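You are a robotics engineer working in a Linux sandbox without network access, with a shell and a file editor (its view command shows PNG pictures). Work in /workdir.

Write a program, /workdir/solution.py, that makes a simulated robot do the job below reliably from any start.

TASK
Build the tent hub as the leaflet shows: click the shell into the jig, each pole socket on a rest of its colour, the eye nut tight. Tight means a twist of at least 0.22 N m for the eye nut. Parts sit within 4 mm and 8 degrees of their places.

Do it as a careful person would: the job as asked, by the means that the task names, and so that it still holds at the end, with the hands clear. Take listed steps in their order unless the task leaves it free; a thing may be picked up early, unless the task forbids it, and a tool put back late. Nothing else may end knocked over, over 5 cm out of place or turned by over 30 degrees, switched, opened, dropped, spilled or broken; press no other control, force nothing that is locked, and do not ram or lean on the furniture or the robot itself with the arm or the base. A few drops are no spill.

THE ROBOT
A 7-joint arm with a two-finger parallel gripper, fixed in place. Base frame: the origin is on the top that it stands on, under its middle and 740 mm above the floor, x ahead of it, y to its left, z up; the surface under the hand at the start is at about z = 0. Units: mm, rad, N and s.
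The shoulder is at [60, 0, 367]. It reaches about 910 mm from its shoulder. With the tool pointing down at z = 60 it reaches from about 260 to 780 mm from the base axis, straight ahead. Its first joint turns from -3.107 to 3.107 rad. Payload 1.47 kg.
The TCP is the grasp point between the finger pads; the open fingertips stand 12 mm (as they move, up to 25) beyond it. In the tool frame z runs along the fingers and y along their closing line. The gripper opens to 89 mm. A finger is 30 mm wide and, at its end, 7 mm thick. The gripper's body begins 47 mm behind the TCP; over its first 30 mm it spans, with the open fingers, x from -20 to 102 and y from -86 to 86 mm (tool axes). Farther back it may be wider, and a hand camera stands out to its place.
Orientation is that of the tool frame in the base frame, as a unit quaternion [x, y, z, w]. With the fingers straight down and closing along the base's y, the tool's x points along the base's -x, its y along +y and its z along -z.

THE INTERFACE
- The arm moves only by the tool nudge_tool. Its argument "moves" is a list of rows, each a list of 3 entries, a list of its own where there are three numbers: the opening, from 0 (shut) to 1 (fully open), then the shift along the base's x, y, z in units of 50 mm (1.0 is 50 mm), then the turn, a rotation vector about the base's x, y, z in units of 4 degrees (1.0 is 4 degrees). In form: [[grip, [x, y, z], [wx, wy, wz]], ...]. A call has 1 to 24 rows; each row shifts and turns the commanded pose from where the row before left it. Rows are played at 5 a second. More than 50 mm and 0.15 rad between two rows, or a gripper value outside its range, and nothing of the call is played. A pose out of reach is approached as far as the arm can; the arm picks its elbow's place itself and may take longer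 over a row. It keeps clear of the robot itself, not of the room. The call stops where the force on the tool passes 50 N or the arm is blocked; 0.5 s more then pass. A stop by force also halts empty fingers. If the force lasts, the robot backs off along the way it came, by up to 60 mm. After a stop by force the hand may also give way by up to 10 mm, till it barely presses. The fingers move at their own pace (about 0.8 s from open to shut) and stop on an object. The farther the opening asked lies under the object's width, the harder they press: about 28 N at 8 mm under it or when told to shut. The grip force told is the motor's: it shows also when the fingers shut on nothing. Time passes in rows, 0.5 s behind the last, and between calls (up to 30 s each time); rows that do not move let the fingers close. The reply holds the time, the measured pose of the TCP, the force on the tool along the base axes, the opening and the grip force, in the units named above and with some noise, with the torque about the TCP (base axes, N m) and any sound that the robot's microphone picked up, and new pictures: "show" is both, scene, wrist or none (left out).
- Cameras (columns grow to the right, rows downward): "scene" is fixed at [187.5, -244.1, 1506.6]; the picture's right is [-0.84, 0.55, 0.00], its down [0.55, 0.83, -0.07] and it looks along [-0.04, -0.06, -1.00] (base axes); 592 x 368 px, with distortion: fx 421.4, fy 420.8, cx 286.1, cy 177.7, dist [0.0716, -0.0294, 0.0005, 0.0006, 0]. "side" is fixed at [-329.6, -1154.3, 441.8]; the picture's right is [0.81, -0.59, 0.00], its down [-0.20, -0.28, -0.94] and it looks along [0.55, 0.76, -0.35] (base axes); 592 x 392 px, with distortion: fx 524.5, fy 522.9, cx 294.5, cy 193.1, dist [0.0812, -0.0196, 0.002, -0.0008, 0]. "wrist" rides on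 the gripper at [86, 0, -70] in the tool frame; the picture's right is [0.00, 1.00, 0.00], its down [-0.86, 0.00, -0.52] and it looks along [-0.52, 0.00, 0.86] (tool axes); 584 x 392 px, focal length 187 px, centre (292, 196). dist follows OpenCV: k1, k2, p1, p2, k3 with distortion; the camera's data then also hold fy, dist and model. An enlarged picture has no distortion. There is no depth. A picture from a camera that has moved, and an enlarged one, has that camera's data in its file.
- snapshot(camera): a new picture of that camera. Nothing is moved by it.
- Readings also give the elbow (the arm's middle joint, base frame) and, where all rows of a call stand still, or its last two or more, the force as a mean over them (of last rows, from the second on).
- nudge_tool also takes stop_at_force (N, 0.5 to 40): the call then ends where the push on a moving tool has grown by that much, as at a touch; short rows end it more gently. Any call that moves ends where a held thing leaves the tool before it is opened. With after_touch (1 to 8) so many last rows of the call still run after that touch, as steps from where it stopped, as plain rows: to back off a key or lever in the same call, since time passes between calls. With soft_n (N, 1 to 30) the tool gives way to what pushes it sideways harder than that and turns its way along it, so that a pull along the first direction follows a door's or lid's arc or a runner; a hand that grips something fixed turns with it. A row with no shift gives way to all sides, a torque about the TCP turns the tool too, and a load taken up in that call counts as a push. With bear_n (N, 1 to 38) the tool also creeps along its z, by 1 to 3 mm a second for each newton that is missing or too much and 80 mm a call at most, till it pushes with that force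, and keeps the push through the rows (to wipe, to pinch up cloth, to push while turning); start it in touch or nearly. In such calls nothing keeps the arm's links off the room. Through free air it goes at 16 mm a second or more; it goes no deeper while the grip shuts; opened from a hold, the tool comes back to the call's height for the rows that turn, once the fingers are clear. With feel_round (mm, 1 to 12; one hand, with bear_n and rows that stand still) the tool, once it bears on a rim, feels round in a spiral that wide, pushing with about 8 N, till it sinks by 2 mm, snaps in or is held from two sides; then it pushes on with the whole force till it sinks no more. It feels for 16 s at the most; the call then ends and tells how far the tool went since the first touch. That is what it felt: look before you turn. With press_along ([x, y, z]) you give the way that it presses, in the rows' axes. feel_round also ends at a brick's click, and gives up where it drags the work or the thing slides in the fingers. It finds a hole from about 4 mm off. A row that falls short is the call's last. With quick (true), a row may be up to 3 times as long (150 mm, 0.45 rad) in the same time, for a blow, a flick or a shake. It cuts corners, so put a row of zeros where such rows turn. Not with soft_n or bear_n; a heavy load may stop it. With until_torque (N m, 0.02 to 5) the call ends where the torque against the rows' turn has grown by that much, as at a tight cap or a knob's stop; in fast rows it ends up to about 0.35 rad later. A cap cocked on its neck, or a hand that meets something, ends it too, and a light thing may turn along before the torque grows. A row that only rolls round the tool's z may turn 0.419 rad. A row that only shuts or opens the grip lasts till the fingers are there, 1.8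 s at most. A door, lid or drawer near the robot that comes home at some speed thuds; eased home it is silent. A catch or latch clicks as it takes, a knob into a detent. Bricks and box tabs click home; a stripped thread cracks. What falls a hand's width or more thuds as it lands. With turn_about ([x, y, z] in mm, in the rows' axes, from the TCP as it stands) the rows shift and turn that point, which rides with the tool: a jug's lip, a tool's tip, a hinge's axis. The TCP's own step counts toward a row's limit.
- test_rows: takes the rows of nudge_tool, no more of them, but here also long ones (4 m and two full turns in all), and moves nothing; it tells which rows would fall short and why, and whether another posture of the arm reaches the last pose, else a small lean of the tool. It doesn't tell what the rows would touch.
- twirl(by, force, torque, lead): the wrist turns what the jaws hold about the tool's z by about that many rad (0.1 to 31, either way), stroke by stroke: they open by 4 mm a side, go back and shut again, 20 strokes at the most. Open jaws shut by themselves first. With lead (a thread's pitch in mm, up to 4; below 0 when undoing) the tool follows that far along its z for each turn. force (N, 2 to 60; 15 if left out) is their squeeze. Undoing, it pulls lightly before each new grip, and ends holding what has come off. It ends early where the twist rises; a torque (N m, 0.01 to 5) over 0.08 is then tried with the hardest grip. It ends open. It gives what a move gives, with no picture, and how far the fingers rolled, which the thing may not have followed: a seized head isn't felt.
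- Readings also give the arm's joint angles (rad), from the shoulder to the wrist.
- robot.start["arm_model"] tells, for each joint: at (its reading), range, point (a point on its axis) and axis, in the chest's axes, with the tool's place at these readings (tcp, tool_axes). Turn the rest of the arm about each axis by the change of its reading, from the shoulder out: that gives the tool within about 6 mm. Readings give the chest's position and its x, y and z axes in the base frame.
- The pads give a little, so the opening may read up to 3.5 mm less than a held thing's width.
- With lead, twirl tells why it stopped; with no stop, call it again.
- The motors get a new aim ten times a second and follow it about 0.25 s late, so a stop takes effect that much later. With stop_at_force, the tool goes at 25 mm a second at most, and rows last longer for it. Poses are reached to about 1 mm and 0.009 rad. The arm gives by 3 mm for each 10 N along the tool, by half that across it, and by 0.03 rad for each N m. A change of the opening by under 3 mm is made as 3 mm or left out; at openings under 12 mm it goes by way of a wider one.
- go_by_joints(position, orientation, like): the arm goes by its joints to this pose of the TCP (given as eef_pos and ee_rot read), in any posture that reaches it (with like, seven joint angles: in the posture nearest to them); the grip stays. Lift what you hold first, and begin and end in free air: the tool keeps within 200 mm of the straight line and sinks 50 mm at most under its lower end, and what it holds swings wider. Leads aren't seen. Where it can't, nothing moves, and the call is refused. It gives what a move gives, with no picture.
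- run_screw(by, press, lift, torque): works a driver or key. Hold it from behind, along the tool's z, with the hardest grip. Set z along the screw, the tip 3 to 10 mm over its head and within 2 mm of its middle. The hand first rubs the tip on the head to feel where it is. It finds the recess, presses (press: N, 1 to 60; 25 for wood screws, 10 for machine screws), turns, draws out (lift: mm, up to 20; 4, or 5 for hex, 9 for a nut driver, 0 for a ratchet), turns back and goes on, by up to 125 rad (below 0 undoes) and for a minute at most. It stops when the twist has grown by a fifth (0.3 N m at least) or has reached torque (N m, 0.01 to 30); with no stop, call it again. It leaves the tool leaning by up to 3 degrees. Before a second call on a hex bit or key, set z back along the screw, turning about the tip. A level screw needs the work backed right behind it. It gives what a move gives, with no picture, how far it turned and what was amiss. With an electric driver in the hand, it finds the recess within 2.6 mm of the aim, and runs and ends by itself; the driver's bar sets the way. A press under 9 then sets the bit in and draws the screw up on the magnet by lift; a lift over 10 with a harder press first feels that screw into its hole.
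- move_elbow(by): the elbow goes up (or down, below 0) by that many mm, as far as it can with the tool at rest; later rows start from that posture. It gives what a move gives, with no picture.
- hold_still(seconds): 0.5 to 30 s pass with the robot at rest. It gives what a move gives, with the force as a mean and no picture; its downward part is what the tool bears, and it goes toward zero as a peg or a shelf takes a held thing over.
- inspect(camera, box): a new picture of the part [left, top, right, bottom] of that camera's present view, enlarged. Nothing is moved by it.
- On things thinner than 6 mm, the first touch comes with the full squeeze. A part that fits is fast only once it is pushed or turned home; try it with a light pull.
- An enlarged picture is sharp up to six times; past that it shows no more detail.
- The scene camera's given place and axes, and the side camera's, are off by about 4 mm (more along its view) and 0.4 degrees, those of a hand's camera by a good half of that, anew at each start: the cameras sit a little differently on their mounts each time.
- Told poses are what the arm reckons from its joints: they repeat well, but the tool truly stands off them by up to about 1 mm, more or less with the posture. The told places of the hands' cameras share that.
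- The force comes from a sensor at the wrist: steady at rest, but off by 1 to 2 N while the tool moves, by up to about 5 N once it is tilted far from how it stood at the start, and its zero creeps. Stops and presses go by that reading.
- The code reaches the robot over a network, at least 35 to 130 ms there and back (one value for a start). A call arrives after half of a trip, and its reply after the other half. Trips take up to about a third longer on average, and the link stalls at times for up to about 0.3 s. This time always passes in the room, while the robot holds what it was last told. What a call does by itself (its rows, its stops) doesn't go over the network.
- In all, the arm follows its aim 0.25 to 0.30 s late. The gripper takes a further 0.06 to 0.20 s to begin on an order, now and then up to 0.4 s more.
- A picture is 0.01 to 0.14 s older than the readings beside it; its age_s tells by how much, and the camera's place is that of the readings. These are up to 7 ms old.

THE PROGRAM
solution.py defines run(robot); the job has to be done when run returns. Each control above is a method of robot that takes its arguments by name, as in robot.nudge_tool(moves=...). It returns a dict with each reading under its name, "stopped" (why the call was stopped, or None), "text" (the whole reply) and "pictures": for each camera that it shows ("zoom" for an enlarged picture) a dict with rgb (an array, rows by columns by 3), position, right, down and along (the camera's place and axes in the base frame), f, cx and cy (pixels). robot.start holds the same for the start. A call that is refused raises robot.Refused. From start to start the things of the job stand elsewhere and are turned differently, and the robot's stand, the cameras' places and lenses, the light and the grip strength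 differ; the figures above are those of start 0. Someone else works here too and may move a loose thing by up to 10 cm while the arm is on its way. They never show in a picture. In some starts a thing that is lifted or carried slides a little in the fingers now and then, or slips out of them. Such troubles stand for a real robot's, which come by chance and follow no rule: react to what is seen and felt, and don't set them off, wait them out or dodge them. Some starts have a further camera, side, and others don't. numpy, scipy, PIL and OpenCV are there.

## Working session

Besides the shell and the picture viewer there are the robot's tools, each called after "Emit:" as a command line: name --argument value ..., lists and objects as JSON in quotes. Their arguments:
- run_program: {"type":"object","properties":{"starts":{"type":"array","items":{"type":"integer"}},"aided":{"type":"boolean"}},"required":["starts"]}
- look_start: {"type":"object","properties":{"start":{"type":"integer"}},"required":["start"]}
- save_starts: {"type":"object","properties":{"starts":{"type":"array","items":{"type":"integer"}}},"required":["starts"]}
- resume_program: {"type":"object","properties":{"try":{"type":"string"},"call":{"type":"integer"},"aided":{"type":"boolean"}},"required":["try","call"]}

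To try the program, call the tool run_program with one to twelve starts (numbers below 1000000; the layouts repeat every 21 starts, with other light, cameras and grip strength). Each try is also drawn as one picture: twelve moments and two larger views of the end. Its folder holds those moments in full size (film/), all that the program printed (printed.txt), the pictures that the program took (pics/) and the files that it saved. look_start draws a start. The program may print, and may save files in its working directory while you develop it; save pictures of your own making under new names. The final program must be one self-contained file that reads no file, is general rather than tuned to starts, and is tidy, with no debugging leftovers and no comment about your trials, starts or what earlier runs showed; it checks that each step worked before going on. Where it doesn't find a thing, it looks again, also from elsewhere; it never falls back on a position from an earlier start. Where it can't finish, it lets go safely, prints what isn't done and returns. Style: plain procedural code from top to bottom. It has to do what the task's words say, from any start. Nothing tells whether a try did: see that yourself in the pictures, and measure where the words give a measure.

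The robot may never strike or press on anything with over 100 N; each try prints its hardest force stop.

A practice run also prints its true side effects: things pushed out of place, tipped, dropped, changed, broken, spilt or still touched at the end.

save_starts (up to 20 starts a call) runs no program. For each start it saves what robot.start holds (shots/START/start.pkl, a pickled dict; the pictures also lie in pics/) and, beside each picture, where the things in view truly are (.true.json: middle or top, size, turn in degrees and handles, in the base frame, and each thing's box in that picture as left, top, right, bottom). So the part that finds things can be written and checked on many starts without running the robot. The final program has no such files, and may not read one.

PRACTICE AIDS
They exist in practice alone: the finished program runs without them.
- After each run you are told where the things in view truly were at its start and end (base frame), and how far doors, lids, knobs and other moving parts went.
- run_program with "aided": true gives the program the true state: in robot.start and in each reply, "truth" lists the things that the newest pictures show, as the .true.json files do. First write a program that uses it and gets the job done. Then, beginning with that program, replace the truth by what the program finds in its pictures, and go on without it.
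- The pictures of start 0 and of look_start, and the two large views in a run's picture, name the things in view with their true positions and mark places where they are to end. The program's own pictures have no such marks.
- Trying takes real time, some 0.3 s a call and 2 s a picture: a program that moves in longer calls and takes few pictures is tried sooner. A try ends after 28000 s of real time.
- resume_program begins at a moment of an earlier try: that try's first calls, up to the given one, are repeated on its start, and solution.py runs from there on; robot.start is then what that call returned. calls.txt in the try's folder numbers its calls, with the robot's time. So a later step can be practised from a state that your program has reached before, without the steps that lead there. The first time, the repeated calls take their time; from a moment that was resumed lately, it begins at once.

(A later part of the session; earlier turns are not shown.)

```bash
cd /workdir/dev; cat p6_find.py hooks.py
```

```text
# ---------------------------------------------------------------- knowing where things are

# The parts in the leaflet's order: how many there are, and the mark above which a sighting is trusted.
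PARTS = {'shell': (1, 0.36), 'buffer ring': (1, 0.6), 'red socket': (2, 0.45), 'blue socket': (4, 0.45),
         'cover': (1, 0.66), 'washer': (1, 0.57), 'eye nut': (1, 0.41)}
# How far a dropped part's axis may lean from upright, and how it may be turned about that axis (degrees).
RESTING = {'shell': ((0, 14, 28), range(0, 60, 8)), 'buffer ring': (range(0, 91, 18), [0]),
           'red socket': (range(54, 127, 12), [0]), 'blue socket': (range(54, 127, 12), [0]),
           'cover': (range(0, 41, 10), [0]), 'washer': (range(0, 91, 18), [0]), 'eye nut': ((0, 68, 86, 104, 122), (65, 90, 115))}
FLAT = [20, 20, 0.05, 0.001, 0.001, 0.3]


def station(place, spin=0, pitch=0):
    """The tool pointing down, its camera turned by the spin from outward and raised by the pitch (degrees)."""
    return (frame(place, (heading(outward(place)) + spin * DEG) * Z) @ frame(turn=np.pi * X) @ frame(turn=pitch * DEG * Y))


def vantage(place, height, spin):
    """A pose in easy reach, over the place or near it, in which the tool points at the place."""
    spot = SHOULDER + np.clip(radius(place), 320, 600) * outward(place) + height * Z
    lean = np.cross(-Z, unit(place * [1, 1, 0] - spot))
    return moved(station(spot, spin), turn=lean)


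def jig_pose():
    return things_named('jig')[0]['pose']


def grounded(places):
    """The places, set on the table, the jig or the socket rest."""
    places = places * [1, 1, 0]
    for thing in things_named('jig') + things_named('socket rest'):
        plate = MODELS[thing['name']]['shape'][:1]
        places[depth(plate, put(inv(thing['pose']), places + Z)) < 0, 2] = plate[0]['corners'][:, 2].max()
    return places


def find_jig(robot):
    """Look for the jig from above the start, then from further places. Gives its rough pose and the views."""
    views = []
    lift(robot, max(380 - state['tool'][2, 3], 0))
    first = state['tool']
    for swing, inward in ((0, 0), (0, 1), (25, 1), (-25, 1), (55, 1), (-55, 1)):
        if inward:
            place = SHOULDER + put(frame(turn=swing * DEG * Z), 330 * outward(first[:3, 3])) + 420 * Z
            travel(robot, station(place, (heading(first[:3, 0]) - heading(outward(first[:3, 3]))) / DEG))
        views += [take(robot, camera, np.zeros(2), 1) for camera in ('scene', 'wrist')]
        fits = [fit([view], 'jig', pose, FLAT, (8, 5, 3, 2)) for view in views[-2:]
                for _, pose in search([view], 'jig', grid(800, 6) + SHOULDER, 6)]
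        if fits and max(good for _, good in fits) > 0.33:
            return max(fits, key=lambda result: result[1])[0], views
    raise RuntimeError('the jig was not found')


def learn_room(robot):
    """Find the jig and the leaflet, calibrate the wrist camera on the jig and read the colours of its rests."""
    jig, views = find_jig(robot)
    centre = jig[:3, 3]
    spin = np.angle(np.exp(1j * (heading(state['tool'][:3, 0]) - heading(outward(state['tool'][:3, 3]))))) / DEG
    travel(robot, station(centre + 380 * Z, spin))
    places = grid(300, 8)
    for spin, pitch in ((0, 18), (80, 15), (-80, 15), (150, 15)):
        travel(robot, station(centre + 380 * Z, spin, pitch))
        views += [take(robot, camera, np.zeros(2), 1) for camera in ('scene', 'wrist')]
        found = search(views[-5:], 'leaflet', centre + places[np.linalg.norm(places, axis=1) > 125], 8, facing=centre)
        leaflet = fit(views[-5:], 'leaflet', found[0][1], FLAT, (12, 8, 5, 3))[0]
        if max(quality(view, 'leaflet', leaflet) * share_seen(view, 'leaflet', leaflet) for view in views) > 0.33:
            break
    else:
        raise RuntimeError('the leaflet was not found')
    state['things'] += [dict(name='leaflet', pose=leaflet), dict(name='jig', pose=jig)]

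    close = []
    for spin, pitch, height in ((0, 18, 150), (-95, 0, 130), (95, 0, 130), (0, 0, 90)):
        if travel(robot, station(centre + height * Z, spin, pitch)):
            close.append(look(robot, put(jig, corners_of('jig')), 25))
    found = search(close, 'jig', centre + grid(36, 3), 3) if len(close) > 2 else []
    if found:
        jig, state['fix']['wrist'] = calibrate(close, found[0][1])
    if not found or np.median([quality(view, 'jig', jig) for view in close]) < 0.25:
        raise RuntimeError('the jig could not be measured')
    things_named('jig')[0]['pose'] = jig
    rests = put(jig, 104 * around(SIXTHS[:, None] + np.linspace(-0.12, 0.12, 7)) + 17 * Z)
    colours = np.sum([sample(view['rgb'], project(view, rests)) * in_sight(view, rests)[..., None] for view in close], (0, 2))
    reds = np.argsort(colours[:, 2] / colours[:, 0])[:2]
    state['rests'] = ['red socket' if i in reds else 'blue socket' for i in range(6)]


def missing():
    return [name for name, (count, _) in PARTS.items() if len(things_named(name)) < count]


def forget(thing):
    state['things'] = others(thing)
    state['lost'][thing['name']] = middle_of(thing['name'], thing['pose']) * [1, 1, 0]


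def overlaps(name, pose, margin=5):
    """Whether a part at this pose would be where another one is known to be."""
    def inside(a, b):
        return np.mean(depth(MODELS[a[0]]['shape'], put(inv(a[1]) @ b[1], MODELS[b[0]]['painted'])) < margin) > 0.3
    return any(inside((t['name'], t['pose']), (name, pose)) or inside((name, pose), (t['name'], t['pose']))
               for t in state['things'] if t['name'] in PARTS)


def adopt(sightings, lowest):
    for mark, name, pose in sorted(sightings, key=lambda sighting: -sighting[0]):
        middle = middle_of(name, pose)
        doubted = any(name == other and np.linalg.norm((middle - place)[:2]) < 15 for other, place in state['doubted'])
        if mark > lowest + 0.1 * doubted and name in missing() and not overlaps(name, pose):
            state['things'].append(dict(name=name, pose=pose))
            if abs(middle[2]) < 12 and not grounded(middle[None])[0, 2]:
                state['table'].append(middle)


def scan(view):
    """Sightings of the missing parts in a view, as (mark, name, pose)."""
    places = jig_pose()[:3, 3] + grid(640, 3)
    places = places[(radius(places) < 950) & in_sight(view, places)]
    sightings = []
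    for name in missing():
        for score, pose in search([view], name, grounded(places), 3, 2 * PARTS[name][0] + 1):
            pose, good = fit([view], name, pose, [5, 5, 0.3, 0.01, 0.01, 0.3], (4, 3, 2, 1.5))
            sightings.append(((score + good) / 2 - PARTS[name][1] - max(0.85 - share_seen(view, name, pose), 0), name, pose))
    return sightings


def find_board(view):
    """Keep the best sighting of the socket rest, which is in the way of the fingers."""
    places = grid(480, 6)
    for score, pose in search([view], 'socket rest', jig_pose()[:3, 3] + places[np.linalg.norm(places, axis=1) > 170], 6):
        pose, good = fit([view], 'socket rest', pose, FLAT, (8, 5, 3, 2))
        if (score + good) / 2 > max([0.42] + [t['mark'] for t in things_named('socket rest')]):
            state['things'] = [t for t in state['things'] if t['name'] != 'socket rest']
            state['things'].append(dict(name='socket rest', pose=pose, mark=(score + good) / 2))


def survey(robot, wanted, spin=0):
    """Look over the table patch by patch, from several places and with both cameras, till the wanted parts are found."""
    table, sightings = things_named('leaflet')[0]['pose'].copy(), []
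    table[:3, 3] = jig_pose()[:3, 3]
    patches = put(table, [(x, y, 0) for x in (0, -220, 220, -440, 440) for y in (-140, 100)])
    for along, turn, camera in ((-300, 0, 'wrist'), (0, 0, 'wrist'), (300, 0, 'wrist'), (300, 0, 'scene'),
                                (-300, 90, 'scene'), (-300, 90, 'wrist'), (300, -90, 'wrist')):
        place = put(table, along * X)
        board_sure = state['surveyed'] or any(t['mark'] > 0.55 for t in things_named('socket rest'))
        if board_sure and not set(wanted) & set(missing()):
            break
        if not travel(robot, vantage(place, 360, spin + turn)):
            continue
        if not board_sure:
            find_board(take(robot, camera, np.zeros(2), 1))
        for patch in patches:
            near = abs(put(inv(table), patch)[0] - along) < 170
            if set(wanted) & set(missing()) and in_sight(camera_view(camera), patch[None])[0] and near == (camera == 'wrist'):
                sightings += scan(look(robot, patch[None], 165, camera))
                adopt(sightings, 0)
    adopt(sightings, -0.1)
    state['surveyed'] = True


def likely_places(views, name, centre):
    """The places round the centre where a part can rest and the views show its colour and some edges."""
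    places = np.vstack([centre + grid(150, 3) + height * Z for height in range(0, 84, 4)])
    room = room_near(centre, 1, state['things'])
    places = places[(places[:, 2] < 30) | (clearance(room, places[:, None] - 25 * Z, 0) < MODELS[name]['size'])]
    for thing in state['things']:
        places = places[depth(MODELS[thing['name']]['shape'], put(inv(thing['pose']), places)) > -1]
    marks = []
    for view in views:
        colour, edges = (cv2.GaussianBlur(np.float32(image), (0, 0), 6 / pixel_size(view, centre))
                         for image in (tinted(name, view['rgb']), np.linalg.norm(edge_field(view, 1), axis=-1)))
        marks.append(map_coordinates(colour * edges, project(view, places).T[::-1], order=1))
    return places[np.argsort(-np.sqrt(marks).mean(0))[:6000]]


def any_attitudes(name):
    """The ways in which a part may have come to rest, with its middle at the origin."""
    leans, spins = RESTING[name]
    middle, step = frame(-middle_of(name, np.eye(4))), 5 / MODELS[name]['size']
    return [frame(turn=turn * Z) @ frame(turn=lean * DEG * Y) @ frame(turn=spin * DEG * Z) @ middle
            for lean in leans for spin in (spins if lean or name != 'eye nut' else range(0, 180, 12))
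            for turn in np.linspace(0, 2 * np.pi, int(2 * np.pi * np.sin(lean * DEG) / step) + 1, endpoint=False)]


def locate(views, name, centre):
    """The best sighting of a part that lies anyhow near the centre, as (mark, name, pose)."""
    sightings = [(-1, name, None)]
    for view in views:
        view['screens'] += [(MODELS[t['name']]['shape'], t['pose']) for t in state['things'] if t['name'] in PARTS]
        for twin in things_named(name):
            pixels = project(view, put(twin['pose'], corners_of(name))).round().clip(-9999, 9999)
            cv2.fillConvexPoly(view['rgb'], cv2.convexHull(np.int32(pixels)), 0)
    for _, pose in search(views, name, likely_places(views, name, centre), 3, 10, any_attitudes(name)):
        pose = fit(views, name, pose, [8, 8, 8, 0.3, 0.3, 0.3], (5, 4, 3, 3, 2, 1.5, 1))[0]
        marks = [quality(view, name, pose) * min(share_seen(view, name, pose) / 0.7, 1) for view in views]
        sunk = max(-put(pose, corners_of(name))[:, 2].min(), 0)
        if sunk < 6 and not overlaps(name, pose, 1):
            sightings.append((np.mean(marks) - min(PARTS[name][1], 0.55), name, moved(pose, sunk * Z)))
    return max(sightings, key=lambda sighting: sighting[0])


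def seek(robot, name, attempt):
    """Look for a missing part from three sides of the place where it was lost, then over the whole table."""
    place, spin = state['lost'].get(name), (0, 40, -40)[attempt % 3]
    if place is not None:
        state['opening'], views = 89, []
        for turn in (100, 0, -100):
            if travel(robot, vantage(place, 220, spin + turn)):
                stay(robot)
                views.append(look(robot, place[None], 150))
        mark, _, pose = locate(views, name, place) if len(views) > 1 else (-1, name, None)
        if mark > -0.1:
            state['things'].append(dict(name=name, pose=pose))
            return
    survey(robot, [name], spin)


def refit(view, thing, reach):
    """The best pose of a thing near where it was, and the quality of that fit."""
    name, pose = thing['name'], thing['pose']
    starts = [pose]
    if name == 'socket rest':
        starts = [pose @ frame(x * X, turn * Z) for x in (0, -41, 41) for turn in (0, np.pi)]
    elif reach:
        starts += [p for _, p in search([view], name, grounded(middle_of(name, pose) + grid(reach, 2)), 2, 3)]
    fits = [fit([view], name, start, [5, 5, 0.05, 0.002, 0.002, 0.3], (5, 3, 2, 1.2, 0.8)) for start in starts]
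    pose, good = max(fits, key=lambda result: result[1] + 0.04 * (result is fits[0]))
    if name != 'socket rest':
        loose, better = fit([view], name, pose, [5, 5, 5, 0.2, 0.2, 0.2], (5, 4, 3, 2, 1.5, 1, 0.8))
        sunk = put(loose, corners_of(name))[:, 2].min() < -2
        if better > good + (0.2 if sunk else 0.06):
            return moved(loose, -min(put(loose, corners_of(name))[:, 2].min(), 0) * Z), better
    return pose, good


def examine(robot, thing):
    """Look closely at a loose part and at its neighbours. A part that isn't there is forgotten."""
    name = thing['name']
    view = look(robot, put(thing['pose'], corners_of(name)), 40)
    pose, good = refit(view, thing, 30)
    if good < 0.28 or share_seen(view, name, pose) < 0.4:
        state['doubted'].append((name, middle_of(name, thing['pose'])))
        forget(thing)
        return False
    thing['pose'] = pose
    for other in others(thing):
        if other['name'] in (*PARTS, 'socket rest') and not other.get('seated') and share_seen(view, other['name'], other['pose']) > 0.45:
            pose, good = refit(view, other, 0)
            if good > 0.35:
                other['pose'] = pose
    return True


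def alike(pose, seat):
    return np.linalg.norm((pose - seat)[:3, 3]) < 3.5 and pose[:3, 2] @ seat[:3, 2] > np.cos(6 * DEG)


def in_place(robot, thing, seat):
    """Whether a picture shows the part in its seat."""
    name = thing['name']
    view = look(robot, put(seat, corners_of(name)), 20)
    view['screens'] += [(MODELS[t['name']]['shape'], t['pose']) for t in others(thing) if t.get('seated')]
    view['edges only'] = True
    pose, good = fit([view], name, seat, [3, 3, 0.2, 0.01, 0.01, 0.05], (4, 3, 2, 1.2, 0.8))
    return good > 0.3 and alike(pose, seat)


def examine_held(robot):
    """Measure how the held part sits in the fingers. Tells whether it was seen there."""
    name, pose = state['held']['name'], inv(state['grip'])
    view = look(robot, put(state['tool'] @ pose, corners_of(name)), 10)
    stretch = np.diag([1, GRIPS[name][0] / state['width'] if name == 'buffer ring' else 1, 1, 1])
    view.update({'pose': stretch @ state['mount'] @ state['fix']['wrist'], 'edges only': True,
                 'screens': [(hand_shape(state['width'])[1:], stretch)]})
    sunk = [fit([view], name, moved(pose, -slide * state['tool'][2, :3]), [0.2] * 3 + [0.005] * 3, (1.5, 1, 0.7, 0.5))
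            for slide in np.arange(0, 13, 1.5)]
    snug, good = max(sunk, key=lambda result: result[1] + 0.04 * (result is sunk[0]))
    shifts, pad = grid(15, 1.5)[:, [0, 2, 1]], (fingertip(state['width']) - 5) * Z
    starts = []
    for pitch in np.arange(-30, 31, 6) * DEG:
        turned = frame(pad, pitch * Y) @ frame(-pad) @ pose
        scores = agreement(view, name, turned, shifts, 1.5)
        starts.append((scores.max(), moved(turned, shifts[scores.argmax()])))
    slid, better = max((fit([view], name, start, [1, 0.5, 1, 0.02, 0.05, 0.05], (2.5, 1.5, 1, 0.7, 0.5))
                        for start in (snug, max(starts, key=lambda start: start[0])[1])), key=lambda result: result[1])
    if max(good, better) > 0.25:
        state['grip'] = inv(slid if better > good + 0.1 else snug)
    return max(good, better) > 0.25


# ---- development hooks
import pickle as _pickle, time as _time, re as _re
_LOG = []
_calls = [0]
_truth = {}
_say = open('trace.txt', 'w')
def SAY(*a): print(*a, file=_say, flush=True)
def _p(pose): return '%s tilt %.1f yaw %.1f' % (pose[:3, 3].round(1), np.arccos(np.clip(abs(pose[2, 2]), 0, 1)) / DEG, heading(pose[:3, 0] if abs(pose[2,2])>.7 else pose[:3, 2]) / DEG)
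_NAMES = {'hub shell': 'shell', 'hub cover': 'cover', 'thick washer': 'washer', 'red pole socket': 'red socket', 'blue pole socket': 'blue socket'}
def TRUTH():
    for t in state['things']: SAY('   thing', t['name'], _p(t['pose']), t.get('mark', ''))
def CHECKPOINT(robot, label):
    SAY('CHECKPOINT', label, 'call', _calls[0])
    _pickle.dump({k: v for k, v in state.items() if k not in ('reply', 'cameras')}, open('cp%d.pkl' % _calls[0], 'wb'))
class _Robot:
    def __init__(self, robot): self.r = robot; self.start = robot.start; self.Refused = robot.Refused
    def __getattr__(self, name):
        def call(**kw):
            _calls[0] += 1; _after()
            try: r = getattr(self.r, name)(**kw)
            except self.r.Refused as e:
                SAY(_calls[0], name, 'REFUSED', e); raise
            if 'eef_pos' in r:
                extra = [l for l in r['text'].split('\n') if not _re.match(r"time_s|eef_pos|ee_rot|contact_f|torque:|gripper_w|grasp_f|joint|elbow|chest|stopped in|truth", l)]
                opts = {k: (np.round(v, 2) if np.ndim(v) else round(v, 2)) for k, v in kw.items() if k not in ('moves', 'position', 'orientation', 'like')}
                SAY(_calls[0], name[:5], len(kw.get('moves', [])) or '', opts or '', 't%.0f' % r['time_s'], np.array(r['eef_pos']), 'F', r['contact_force'], 'T', r['torque'][2], 'w', r['gripper_width'], r['grasp_force'],
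                    np.round(r['joint angles'], 2) if name == 'go_by_joints' else '', (r['stopped'] or '')[:60], ' | '.join(extra)[:300])
            for t in r.get('truth', []) if isinstance(r.get('truth'), list) else []:
                _truth.setdefault('all', {})[(t['name'], tuple(t['centre']))] = t
            if 'truth' in r: _truth['last'] = r['truth']
            return r
        return call
def _things(): return [dict(name=t['name'], pose=t['pose'].copy(), seated=t.get('seated'), held=t is state['held']) for t in state['things']]
def _after():
    if _LOG and 'after' not in _LOG[-1]: _LOG[-1]['after'] = dict(things=_things(), grip=state.get('grip'))
_take = take
def take(robot, camera, centre, zoom):
    v = _take(robot, camera, centre, zoom)
    _LOG.append(dict(camera=camera, call=_calls[0], tool=state['tool'].copy(), width=state['width'], pose=v['pose'].copy(), fix=state['fix'][camera].copy(),
                     f=v['f'], centre=v['centre'], joints=state['joints'], things=_things(),
                     held=state['held'] and state['held']['name'], grip=state.get('grip'), truth=_truth.get('last')))
    SAY(_calls[0], 'picture', len(_LOG) - 1, camera, 'zoom %.1f' % zoom)
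    return v
def _wrap(name, before=None, after=None):
    f = globals()[name]
    def g(*a, **k):
        t0 = _time.process_time(); b = before(*a, **k) if before else None
        r = f(*a, **k)
        s = after(r, b, *a, **k) if after else ''
        if s is not None: SAY('  >', name, s, '(%.1fs)' % (_time.process_time() - t0))
        return r
    globals()[name] = g
_wrap('refit', None, lambda r, b, view, thing, reach: '%s q %.2f %s moved %s' % (thing['name'], r[1], _p(r[0]), (r[0] - thing['pose'])[:3, 3].round(1)))
_wrap('examine_held', lambda robot: inv(state['grip']), lambda r, b, robot: '%s %s %s change %s turn %s q %s' % (state['held']['name'], r, inv(state['grip'])[:3, 3].round(1), gap(b, inv(state['grip']))[0].round(1), (gap(b, inv(state['grip']))[1] / DEG).round(1), np.round([_qs[-11], max(_qs[-11:-2]), *_qs[-2:]], 2)))
def _slide(b):
    name = state['held']['name']; out = ''
    for t in _truth.get('last') or []:
        mid = middle_of(name, state['tool'] @ b) if name != 'eye nut' else put(state['tool'] @ b, 25.7 * Z)
        if _NAMES.get(t['name'], t['name']) == name and np.linalg.norm(np.array(t['centre']) - mid) < 45:
            d = np.array(t['centre']) - mid
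            out += ' TRUE d %s tool %s tilt %s tooltilt %.0f' % (d.round(1), (d @ state['tool'][:3, :3]).round(1), t.get('tilt'), np.arccos(-state['tool'][2, 2]) / DEG)
    return out
_wrap('examine_held', lambda robot: inv(state['grip']), lambda r, b, robot: _slide(b) or None)
_wrap('tighten', None, lambda r, b, robot, axis: 'end %s' % r.round(1))
_wrap('plan_pick', None, lambda r, b, thing, errand: '%s %s cost %.1f %s op %s' % (thing['name'], errand, r[0], r[1] is not None and _p(r[1]), r[3]))
_wrap('route', None, lambda r, b, *a: 'NONE' if r is None else None)
_wrap('survey', None, lambda r, b, *a: 'missing %s' % missing())
_wrap('locate', None, lambda r, b, views, name, c: '%s mark %.2f %s' % (name, r[0], r[2] is not None and _p(r[2])))
_wrap('learn_room', None, lambda r, b, robot: 'jig %s fix %s %s' % (_p(jig_pose()), state['fix']['wrist'][:3, 3].round(1), state['rests']))
_wrap('in_place', None, lambda r, b, robot, thing, seat: '%s %s q %.2f off %s turn %s' % (thing['name'], r, _lastfit[1], gap(seat, _lastfit[0])[0].round(1), (gap(seat, _lastfit[0])[1] / DEG).round(1)))
_wrap('set_down', None, lambda r, b, robot, target, entry: 'left %.1f part %s target %s' % (height_over(target), _p(state['tool'] @ inv(state['grip'])), _p(target)))
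_wrap('adopt', lambda s, l: list(state['things']), lambda r, b, s, l: ' | '.join('%s %s' % (t['name'], _p(t['pose'])) for t in state['things'] if not any(t is o for o in b)) + ' best left: %s' % [(round(m, 2), n, p[:3, 3].round()) for m, n, p in sorted(s, key=lambda x: -x[0]) if n in missing() and not overlaps(n, p)][:2])
_wrap('handle', lambda robot, thing, errand: CHECKPOINT(robot, 'handle ' + thing['name']), lambda *a: None)
_wrap('pick', None, lambda r, b, robot, thing, errand: '%s %s %s' % (thing['name'], errand, r))
_wrap('plan_push', None, lambda r, b, thing: '%s %s' % (thing['name'], r and (_p(r[0]), r[2][:3, 3].round())))
_lastfit = [None, 0]; _qs = []
_fit = fit
def fit(*a):
    _lastfit[:] = _fit(*a); _qs.append(_lastfit[1]); return tuple(_lastfit)
_lastq = [0]
_quality = quality
def quality(*a):
    _lastq[0] = _quality(*a); return _lastq[0]
_run = run
def run(robot):
    np.set_printoptions(precision=2, suppress=True, linewidth=200, legacy='1.25')
    try:
        _run(_Robot(robot))
    finally:
        _pickle.dump(state.get('cameras'), open('cameras.pkl', 'wb'))
        _after()
        _pickle.dump(dict(log=_LOG, state={k: v for k, v in state.items() if k not in ('cameras', 'reply')}), open('log.pkl', 'wb'))
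def RESUME(robot, path):
    state.clear(); state.update(_pickle.load(open(path, 'rb')))
    state['cameras'] = _pickle.load(open(path.rsplit('/', 1)[0] + '/cameras.pkl', 'rb'))
    _calls[0] = int(_re.findall(r'cp(\d+)', path)[-1])
    stay(robot)
```

```bash
cd /workdir/dev; cat p1_geom.py p2_shapes.py p3_vision.py
```

```text
from itertools import product

import cv2
import numpy as np
from scipy.ndimage import map_coordinates
from scipy.spatial import ConvexHull
from scipy.spatial.transform import Rotation

X, Y, Z = np.eye(3)
DEG = np.pi / 180


# ---------------------------------------------------------------- poses (4 x 4, mm)

def frame(place=(0, 0, 0), turn=(0, 0, 0)):
    pose = np.eye(4)
    pose[:3, :3] = Rotation.from_rotvec(turn).as_matrix()
    pose[:3, 3] = place
    return pose


def inv(pose):
    return np.linalg.inv(pose)


def put(pose, points):
    return np.asarray(points, float) @ pose[:3, :3].T + pose[:3, 3]


def unit(v):
    return v / (np.linalg.norm(v, axis=-1, keepdims=True) + 1e-12)


def moved(pose, shift=(0, 0, 0), turn=(0, 0, 0)):
    """The pose shifted, and turned about its own origin, along the base axes."""
    result = frame(pose[:3, 3] + shift, turn)
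    result[:3, :3] = result[:3, :3] @ pose[:3, :3]
    return result


def gap(start, end):
    """The shift and the rotation vector from one pose to another."""
    return end[:3, 3] - start[:3, 3], Rotation.from_matrix(end[:3, :3] @ start[:3, :3].T).as_rotvec()


def heading(v):
    return np.arctan2(v[1], v[0])


def around(angle):
    angle = np.asarray(angle, float)
    return np.stack([np.cos(angle), np.sin(angle), 0 * angle], -1)


# ---------------------------------------------------------------- shapes: lists of convex solids

def solid(points, **curves):
    hull = ConvexHull(points)
    return dict(faces=np.unique(hull.equations.round(5), axis=0), corners=hull.points[hull.vertices], **curves)


def block(points):
    hull = ConvexHull(points)
    lines = [hull.points[np.intersect1d(hull.simplices[i], hull.simplices[j])]
             for i, others in enumerate(hull.neighbors) for j in others
             if i < j and hull.equations[i, :3] @ hull.equations[j, :3] < 0.9]
    return solid(points, lines=lines)


def box(xs, ys, zs, pose=np.eye(4)):
    return block(put(pose, [(x, y, z) for x in xs for y in ys for z in zs]))


def prism(half, zs, angle):
    """An upright prism, mirrored about its x axis and turned by the angle."""
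    return block(put(frame(turn=angle * Z), [(x, s * y, z) for x, y in half for s in (-1, 1) for z in zs]))


def tube(radius, low, high, hole=0):
    rim = radius * around(np.arange(24) * 15 * DEG)
    rims = [(r, z) for r in (radius, hole) if r for z in (low, high)]
    return solid(np.vstack([rim + low * Z, rim + high * Z]), rims=rims, side=(radius, low, high))


def ball(radius, z):
    points = [np.cos(a) * around(b) + np.sin(a) * Z for a in np.arange(-75, 76, 30) * DEG for b in np.arange(8) * 45 * DEG]
    return solid(radius * np.array(points) + z * Z, ball=(radius, z))


def hoop(radius, wire, z):
    rim = (radius + wire) * around(np.arange(12) * 30 * DEG)[:, [0, 2, 1]] + z * Z
    return solid(np.vstack([rim - wire * Y, rim + wire * Y]), hoop=(radius, wire, z))


def depth(shape, points):
    """How far the points lie outside the shape (below 0: inside)."""
    return np.min([(points @ s['faces'][:, :3].T + s['faces'][:, 3]).max(-1) for s in shape], axis=0)


def hidden(shape, points, eye):
    """Which points the shape hides from the eye."""
    result = np.zeros(len(points), bool)
    for s in shape:
        if 'hoop' in s:
            continue
        near = points @ s['faces'][:, :3].T + s['faces'][:, 3] + 0.15
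        rate = (eye - points) @ s['faces'][:, :3].T + 1e-9
        cross = -near / rate
        result |= np.where(rate < 0, cross, 0).max(1).clip(0) < np.where(rate > 0, cross, 1).min(1).clip(None, 1)
    return result


def outline(shape, eye, step):
    """Points and directions along the edges and contours that the eye sees, in the shape's axes."""
    points, ways = [], []

    def line(a, b):
        count = int(np.linalg.norm(b - a) / step)
        points.append(a + np.outer((np.arange(count) + 0.5) / max(count, 1), b - a))
        ways.append(np.tile(unit(b - a), (count, 1)))

    def circle(radius, u, v):
        angles = np.linspace(0, 2 * np.pi, max(8, int(2 * np.pi * radius / step)), endpoint=False)[:, None]
        return radius * (np.cos(angles) * u + np.sin(angles) * v), np.cos(angles) * v - np.sin(angles) * u

    for s in shape:
        for a, b in s.get('lines', []):
            line(a, b)
        for radius, z in s.get('rims', []):
            rim, way = circle(radius, X, Y)
            points.append(rim + z * Z)
            ways.append(way)
        for centre, u, v in s.get('ovals', []):
            rim, way = circle(np.linalg.norm(u), unit(u), v / np.linalg.norm(u))
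            points.append(rim + centre)
            ways.append(unit(way))
        if 'side' in s and np.hypot(*eye[:2]) > 1.5 * s['side'][0]:
            radius, low, high = s['side']
            for sign in (-1, 1):
                foot = radius * around(heading(eye) + sign * np.arccos(radius / np.hypot(*eye[:2])))
                line(foot + low * Z, foot + high * Z)
        if 'ball' in s:
            radius, z = s['ball']
            sight = unit(eye - z * Z)
            u = unit(np.cross(sight, Z))
            rim, way = circle(radius, u, np.cross(sight, u))
            points.append(rim + z * Z)
            ways.append(way)
        if 'hoop' in s:
            radius, wire, z = s['hoop']
            rim, way = circle(radius, X, Z)
            for sign in (-1, 1):
                points.append(rim + z * Z + sign * wire * unit(np.cross(way, eye - rim - z * Z)))
                ways.append(way)
    points, ways = np.vstack(points), np.vstack(ways)
    seen = ~hidden(shape, points, eye)
    return points[seen], ways[seen]


# ---------------------------------------------------------------- the things of the job

SIXTHS = np.arange(6) * 60 * DEG


def jig_shape():
    rim = 124 * around((np.arange(24) + 0.5) * 15 * DEG)
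    shape = [block(np.vstack([rim, rim + 12 * Z]))]
    recess = 17.9 * around((np.arange(7) + 0.5) * 60 * DEG) + 12 * Z
    shape[0]['lines'] += [recess[i:i + 2] for i in range(6)]
    prong = [(15.4, 16.3), (9.8, 16.3), (9.8, 24), (12.4, 28.4), (15.4, 28.4)]
    for angle in SIXTHS:
        turn = frame(turn=angle * Z)
        shape.append(box((98.3, 110.2), (-15.4, 15.4), (12, 16.3), turn))
        shape += [block(put(turn, [(x, side * y, z) for x in (98.3, 110.2) for y, z in prong])) for side in (-1, 1)]
    return shape


def shell_shape():
    shape = [tube(17, 0, 10), tube(47.6, 10, 14), tube(6.9, 14, 49.5), tube(4, 49.5, 65.5)]
    for angle in SIXTHS + 30 * DEG:
        shape.append(prism([(35.9, 14), (43.8, 18.5), (47.2, 6.6)], (14, 32), angle))
        shape.append(prism([(19.8, 0), (35.6, 9.1)], (14, 29.2), angle))
    return shape


def leaflet_shape():
    """The leaning panel with its round drawings, its prop, and the wall behind it."""
    lean = frame(2 * Z, -29.7 * DEG * X)
    panel = box((-210.5, 210.5), (0, 3), (0, 304), lean)
    panel['lines'] = [line for line in panel['lines'] if put(inv(lean), line)[:, 1].max() < 1]
    panel['ovals'] = [(put(lean, [x, 0, z]), wide * X, high * lean[:3, 2]) for x, z, wide, high in (
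        (-151, 228, 45.5, 32.5), (-50.5, 219.5, 42.5, 30), (-50.5, 235, 16, 14), (50.5, 211, 27.5, 23),
        (151, 219.5, 42.5, 30), (-151.5, 127, 35.5, 25), (-101.5, 50, 51, 36.5), (101, 47.5, 34.5, 34.5))]
    return [panel, solid([(x, y, z) for x in (-210, 210) for y, z in ((8, 0), (193, 0), (150, 255))]),
            solid(list(product((-500, 500), (200, 300), (0, 700))))]


def board_shape():
    pegs = [box((x - 1.5, x + 1.5), (y - 3, y + 3), (8, 17))
            for y in (-17, 39) for nest in np.arange(-2.5, 3) * 41 for x in (nest - 11.2, nest + 11.2)]
    return [box((-122, 122), (-56, 56), (0, 8))] + pegs


def spots(radius, z):
    return radius * around(np.arange(12) * 30 * DEG + 0.2) + z * Z


def model(shape, painted, size, repeat=0, lying=np.eye(4)):
    """A thing's shape, points that show its colour, its radius, the turn after which it looks
    the same (0: any), and its pose when it lies on the table at the origin."""
    return dict(shape=shape, painted=painted, size=size, repeat=repeat * DEG, lying=lying)


SOCKET = model([tube(8.7, -16.7, 49, 5.5), tube(5, -40.2, -16.7), ball(9, -40.2)],
               5 * around(np.arange(12) * 1.1) + np.outer(np.linspace(-10, 44, 12), Z), 49, 360, frame(9 * Z, 90 * DEG * Y))
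MODELS = {
    'jig': model(jig_shape(), spots(80, 12), 124, 60),
    'leaflet': model(leaflet_shape(), np.zeros((0, 3)), 260, 360),
    'socket rest': model(board_shape(), np.array([(x, y, 8) for x in (-105, -35, 35, 105) for y in (-40, 0, 48)]), 134, 180),
    'shell': model(shell_shape(), spots(30, 25), 48, 60),
    'cover': model([tube(48.1, 0, 3.7), tube(19, 3.7, 17.2, 7.5)], spots(36, 4), 48),
    'buffer ring': model([tube(18, 0, 16.3, 7.5)], spots(13, 16), 18),
    'red socket': SOCKET,
    'blue socket': SOCKET,
    'washer': model([tube(14.9, 0, 7.7, 4.5)], spots(10, 8), 15),
    'eye nut': model([tube(12, 0, 15), hoop(15.4, 4, 32)], spots(15.4, 0)[:, [0, 2, 1]] + 32 * Z, 27, 360,
                     frame([0, 25, 15], 104 * DEG * X)),
    'stand': model([box((-141, 137), (-130, 222), (68, 101)), tube(110, 0, 68), box((-10, 125), (-65, 65), (101, 400)),
                    box((-140, -60), (130, 210), (101, 1200))], np.zeros((0, 3)), 260),
}


def corners_of(name):
    return np.vstack([np.vstack([s['corners'], s['corners'].mean(0)]) for s in MODELS[name]['shape']])


def fingertip(width):
    """How far the fingertips stand beyond the TCP at this opening."""
    return np.sqrt(55 ** 2 - (width / 2 - 9) ** 2) - 29.7


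def hand_shape(width):
    """The camera, the body, its plug, the flange, and three pieces for each finger."""
    tip, inner = fingertip(width), width / 2
    shape = [box((75, 108), (-14, 14), (-103, -66)),
             block([(s * x, t * y, z) for s in (-1, 1) for t in (-1, 1) for x, y, z in ((22, 52, -43), (39, 47, -150))]),
             box((-59, -30), (-16, 16), (-128, -84)), box((-42, 42), (-50, 50), (-200, -150))]
    for side in (-1, 1):
        shape += [box((-15.5, 15.5), (side * inner, side * (inner + 7)), (tip - 46, tip)),
                  box((-10, 10), (side * (inner + 7), side * (inner + 13)), (tip - 56, tip - 12)),
                  block([(x, side * y, z) for x in (-10, 10) for y, z in (
                      (inner + 8, tip - 41), (inner + 18, tip - 43), (inner + 50, tip - 75), (inner + 5, tip - 70),
                      (50, -100))])]
    return shape


# ---------------------------------------------------------------- finding things in pictures

def axes_of(picture):
    pose = frame(picture['position'])
    pose[:3, :3] = Rotation.from_matrix(np.array([picture[k] for k in ('right', 'down', 'along')]).T).as_matrix()
    return pose


def view_of(picture, pose, screens=()):
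    """A picture with its camera's pose and the (shape, pose) pairs that may hide things in it."""
    rgb = cv2.GaussianBlur(picture['rgb'].astype(np.float32), (0, 0), 0.8)
    return dict(rgb=rgb, tone=np.sqrt(rgb / 255), pose=pose, f=picture['f'], screens=list(screens),
                centre=np.array([picture['cx'], picture['cy']]) - 0.5, size=np.array(rgb.shape[1::-1]))


def project(view, points):
    local = put(inv(view['pose']), points)
    return view['centre'] + view['f'] * local[..., :2] / np.maximum(local[..., 2:], 1)


def pixel_size(view, point):
    return max(put(inv(view['pose']), point)[2], 30) / view['f']


def sample(image, pixels, border=cv2.BORDER_CONSTANT):
    pixels = np.asarray(pixels, np.float32).clip(-9999, 9999)
    return cv2.remap(image, pixels, None, cv2.INTER_LINEAR, borderMode=border)


def in_sight(view, points):
    pixels = project(view, points)
    seen = np.all((pixels > 2) & (pixels < view['size'] - 3), axis=-1)
    for shape, pose in view['screens']:
        seen[seen] = ~hidden(shape, put(inv(pose), points[seen]), put(inv(pose), view['pose'][:3, 3]))
    return seen


def edges_of(view, name, pose, step):
    """A thing's outline in the base frame, where it lies in the picture, and its direction there."""
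    points, ways = outline(MODELS[name]['shape'], put(inv(pose), view['pose'][:3, 3]), step)
    points, ahead = put(pose, points), put(pose, points + ways)
    pixels = project(view, points)
    return points, pixels, unit(project(view, ahead) - pixels)


def tinted(name, rgb):
    """Whether these colours can be those of the thing."""
    red, green, blue = np.moveaxis(rgb + 4, -1, 0)
    grey = np.maximum(red, blue) < 1.5 * np.minimum(red, blue)
    return {'red socket': (red > 1.65 * green) & (green - blue < 0.3 * (red - blue)),
            'blue socket': blue > 1.35 * red,
            'buffer ring': (green > 1.7 * blue) & (red < 1.6 * green),
            'washer': (red > 1.3 * blue) & (green > 1.15 * blue) | (red > 225),
            'jig': (red > 1.3 * blue) & (green > 1.1 * blue) | (blue > 200) & (red > 250),
            'socket rest': (red > 1.3 * blue) & (green > 1.1 * blue) | (blue > 200) & (red > 250),
            'shell': (np.abs(red - blue) < 0.4 * green + 14) & (green < 125)}.get(name, grey)


def edge_field(view, blur):
    """Per pixel, the strength of the edge there times the cosine and sine of twice its angle."""
    key = ('field', round(blur * 2))
    if key not in view:
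        scale = max(round(blur * 2) / 2, 1)
        tone = cv2.GaussianBlur(view['tone'], (0, 0), 0.5 * scale)
        gx, gy = (cv2.Sobel(tone, cv2.CV_32F, i, 1 - i, scale=scale / 4) for i in (1, 0))
        tensor = np.dstack([(gy * gy - gx * gx).sum(2), -2 * (gx * gy).sum(2), (gx * gx + gy * gy).sum(2)])
        tensor = cv2.GaussianBlur(tensor, (0, 0), 0.6 * scale)
        view[key] = tensor[..., :2] / (tensor[..., 2:] + 0.06 ** 2)
    return view[key]


def agreement(view, name, pose, shifts, grain):
    """How well the picture's edges agree with the thing's outline at each shift of the pose."""
    size = MODELS[name]['size']
    points, _, ways = edges_of(view, name, pose, max(size / 12, 2))
    if not len(points):
        return np.zeros(len(shifts))
    keep = np.linspace(0, len(points) - 1, min(len(points), int(40 + size))).astype(int)
    points, (u, v) = points[keep], ways[keep].T
    field = edge_field(view, 0.8 * grain / pixel_size(view, points.mean(0)))
    camera = inv(view['pose'])
    local = put(camera, points).astype(np.float32) + (shifts @ camera[:3, :3].T).astype(np.float32)[:, None]
    found = sample(field, view['centre'].astype(np.float32) + view['f'] * local[..., :2] / np.maximum(local[..., 2:], 1))
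    return (found[..., 0] @ (u * u - v * v) + found[..., 1] @ (2 * u * v)) / len(points)


def grid(radius, step):
    line = np.arange(-int(radius / step), int(radius / step) + 1) * step
    points = np.stack(np.meshgrid(line, line, [0.0]), -1).reshape(-1, 3)
    return points[np.linalg.norm(points, axis=1) <= radius]


def level_attitudes(name, grain):
    """The thing lying on the table at the origin, turned every way."""
    thing = MODELS[name]
    return [frame(turn=turn * Z) @ thing['lying'] for turn in np.arange(0, thing['repeat'] or 1e-6, 1.5 * grain / thing['size'])]


def search(views, name, places, grain, count=1, attitudes=None, facing=None):
    """The best (score, pose) pairs of a thing at one of the places: level or in one of the attitudes,
    and turned any way or facing a point."""
    thing, view, corners = MODELS[name], views[-1], corners_of(name)
    attitudes = attitudes or level_attitudes(name, grain)
    places = places[np.any([in_sight(v, places + 10 * Z) for v in views], axis=0)]
    cell_size = 0.25 * min(v['pose'][2, 3] for v in views)
    cells = np.floor(places[:, 0] / cell_size) * 1000 + np.floor(places[:, 1] / cell_size)
    results = []
    for cell, attitude in product(np.unique(cells), attitudes):
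        middle = places[cells == cell].mean(0)
        pose, shifts = moved(attitude, middle), places[cells == cell] - middle
        shifts = shifts[shifts[:, 2] + put(pose, corners)[:, 2].min() > -4]
        if not len(shifts) or facing is not None and unit(facing - middle) @ pose[:3, 1] > -0.5:
            continue
        if len(thing['painted']):
            colours = sample(view['rgb'], project(view, put(pose, thing['painted'][::2]) + shifts[:, None]))
            shifts = shifts[(tinted(name, colours) & colours.any(-1)).mean(1) > 0.55]
        if len(shifts):
            scores = np.mean([agreement(v, name, pose, shifts, grain) for v in views], axis=0)
            results += [(scores[i], moved(pose, shifts[i])) for i in np.argsort(-scores)[:1 if len(attitudes) > 1 else 8]]
    best = []
    for score, pose in sorted(results, key=lambda result: -result[0]):
        if len(best) < count and all(np.linalg.norm(middle_of(name, pose) - middle_of(name, other)) > 15 for _, other in best):
            best.append((score, pose))
    return best


def middle_of(name, pose):
    return put(pose, inv(MODELS[name]['lying'])[:3, 3] * Z)


def measure(view, name, pose, reach):
    """Match the outline with the nearest edges. Gives, for each point that is in sight, its place,
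    the direction across the outline, how far the edge lies that way (mm) and the edge's weight."""
    scale = pixel_size(view, middle_of(name, pose))
    points, pixels, ways = edges_of(view, name, pose, max(1.2, 3 * scale))
    seen = in_sight(view, points)
    points, pixels, ways = points[seen], pixels[seen], ways[seen]
    if len(points) < 12:
        return np.zeros((0, 3)), np.zeros((0, 3)), np.zeros(0), np.zeros(0)
    across = ways[:, ::-1] * [1, -1]
    span = int(np.clip(reach / scale, 2, 30))
    steps = np.arange(-span - 2, span + 3)
    left, mid, right = (sample(view['tone'], (pixels + a * ways)[:, None] + steps[:, None] * across[:, None],
                               cv2.BORDER_REPLICATE) for a in (-1.5, 0, 1.5))
    profile = (left + mid + right) / 3
    slope = np.linalg.norm(profile[:, 2:] - profile[:, :-2], axis=-1)
    inner = slope[:, 1:-1]
    crooked = np.linalg.norm(right - left, axis=-1)[:, 2:-2]
    strength = (inner >= slope[:, 2:]) * (inner >= slope[:, :-2]) * inner / (inner + crooked + 0.035)
    row, best = np.arange(len(points)), (strength * np.exp(-(steps[2:-2] / span) ** 2)).argmax(1)
    a, b, c = slope[row, best], slope[row, best + 1], slope[row, best + 2]
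    offset = steps[2:-2][best] + np.clip(0.5 * (a - c) / (a - 2 * b + c - 1e-9), -0.5, 0.5)
    local = put(inv(view['pose']), points)
    normal = np.column_stack([across, -(across * local[:, :2]).sum(1) / local[:, 2]])
    length = np.linalg.norm(normal, axis=1)
    normal = normal @ view['pose'][:3, :3].T / length[:, None]
    return points, normal, offset * local[:, 2] / view['f'] / length, strength[row, best]


def solve(slopes, offsets, weights, slack, drift, reach):
    """Robust least squares, with each unknown held to its first value within its slack."""
    step, hold = np.zeros(len(slack)), 1 / np.asarray(slack, float) ** 2
    for _ in range(6):
        w = weights / (1 + ((offsets - slopes @ step) / max(reach / 3, 0.2)) ** 2)
        step = np.linalg.solve(slopes.T @ (slopes * w[:, None]) + np.diag(hold), slopes.T @ (w * offsets) - hold * drift)
    return step


def fit(views, name, pose, slack, reaches=(3, 2, 1.2, 0.8, 0.6)):
    """Refine a pose on the edges in the views. The slack tells how far it may shift (mm) and turn
    (rad) along the three axes. Gives the pose and the share of its outline that the last view shows."""
    drift = np.zeros(6)
    for reach in reaches:
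        pivot = middle_of(name, pose)
        points, normals, offsets, weights = map(np.concatenate, zip(*(measure(v, name, pose, reach) for v in views)))
        if not len(points):
            return pose, 0
        slopes = np.hstack([normals, np.cross(points - pivot, normals)])
        step = solve(slopes, offsets, weights * 300 * len(views) / len(points), slack, drift, reach)
        pose = frame(pivot + step[:3], step[3:]) @ frame(-pivot) @ pose
        drift += step
    return pose, quality(views[-1], name, pose)


def quality(view, name, pose):
    """From 0 to 1: how well the edges and the colour in the view bear out this pose."""
    tolerance = max(0.7, 1.2 * pixel_size(view, middle_of(name, pose)))
    _, _, offsets, weights = measure(view, name, pose, 2 * tolerance)
    painted = put(pose, MODELS[name]['painted'])
    painted = painted[in_sight(view, painted)]
    if not len(offsets):
        return 0
    good = np.mean(weights * np.exp(-(offsets / tolerance) ** 2))
    if len(painted) < 3 or view.get('edges only'):
        return good
    return good if tinted(name, sample(view['rgb'], project(view, painted)[None])).mean() >= 0.5 else 0.6 * good


def calibrate(views, jig):
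    """Fit the jig's pose and the error of the camera's mount together, on views from several sides."""
    told, fix, drift = [view['pose'] for view in views], np.eye(4), np.zeros(12)
    for reach in (8, 6, 4, 3, 2, 1.5, 1, 1):
        parts = []
        for view, pose in zip(views, told):
            view['pose'] = pose @ fix
            points, normals, offsets, weights = measure(view, 'jig', jig, reach)
            axes, eye = view['pose'][:3, :3], view['pose'][:3, 3]
            parts.append((np.hstack([normals, np.cross(points - jig[:3, 3], normals),
                                     -normals @ axes, -np.cross(points - eye, normals) @ axes]), offsets, weights))
        step = solve(*map(np.concatenate, zip(*parts)), [20, 20, 0.01, 1e-5, 1e-5, 0.2] + [3] * 3 + [0.006] * 3, drift, reach)
        jig, fix, drift = moved(jig, step[:3], step[3:6]), fix @ frame(step[6:9], step[9:]), drift + step
    for view, pose in zip(views, told):
        view['pose'] = pose @ fix
    return jig, fix


def share_seen(view, name, pose):
    points = edges_of(view, name, pose, MODELS[name]['size'] / 10)[0]
    return in_sight(view, points).sum() / max(len(points), 1)
```

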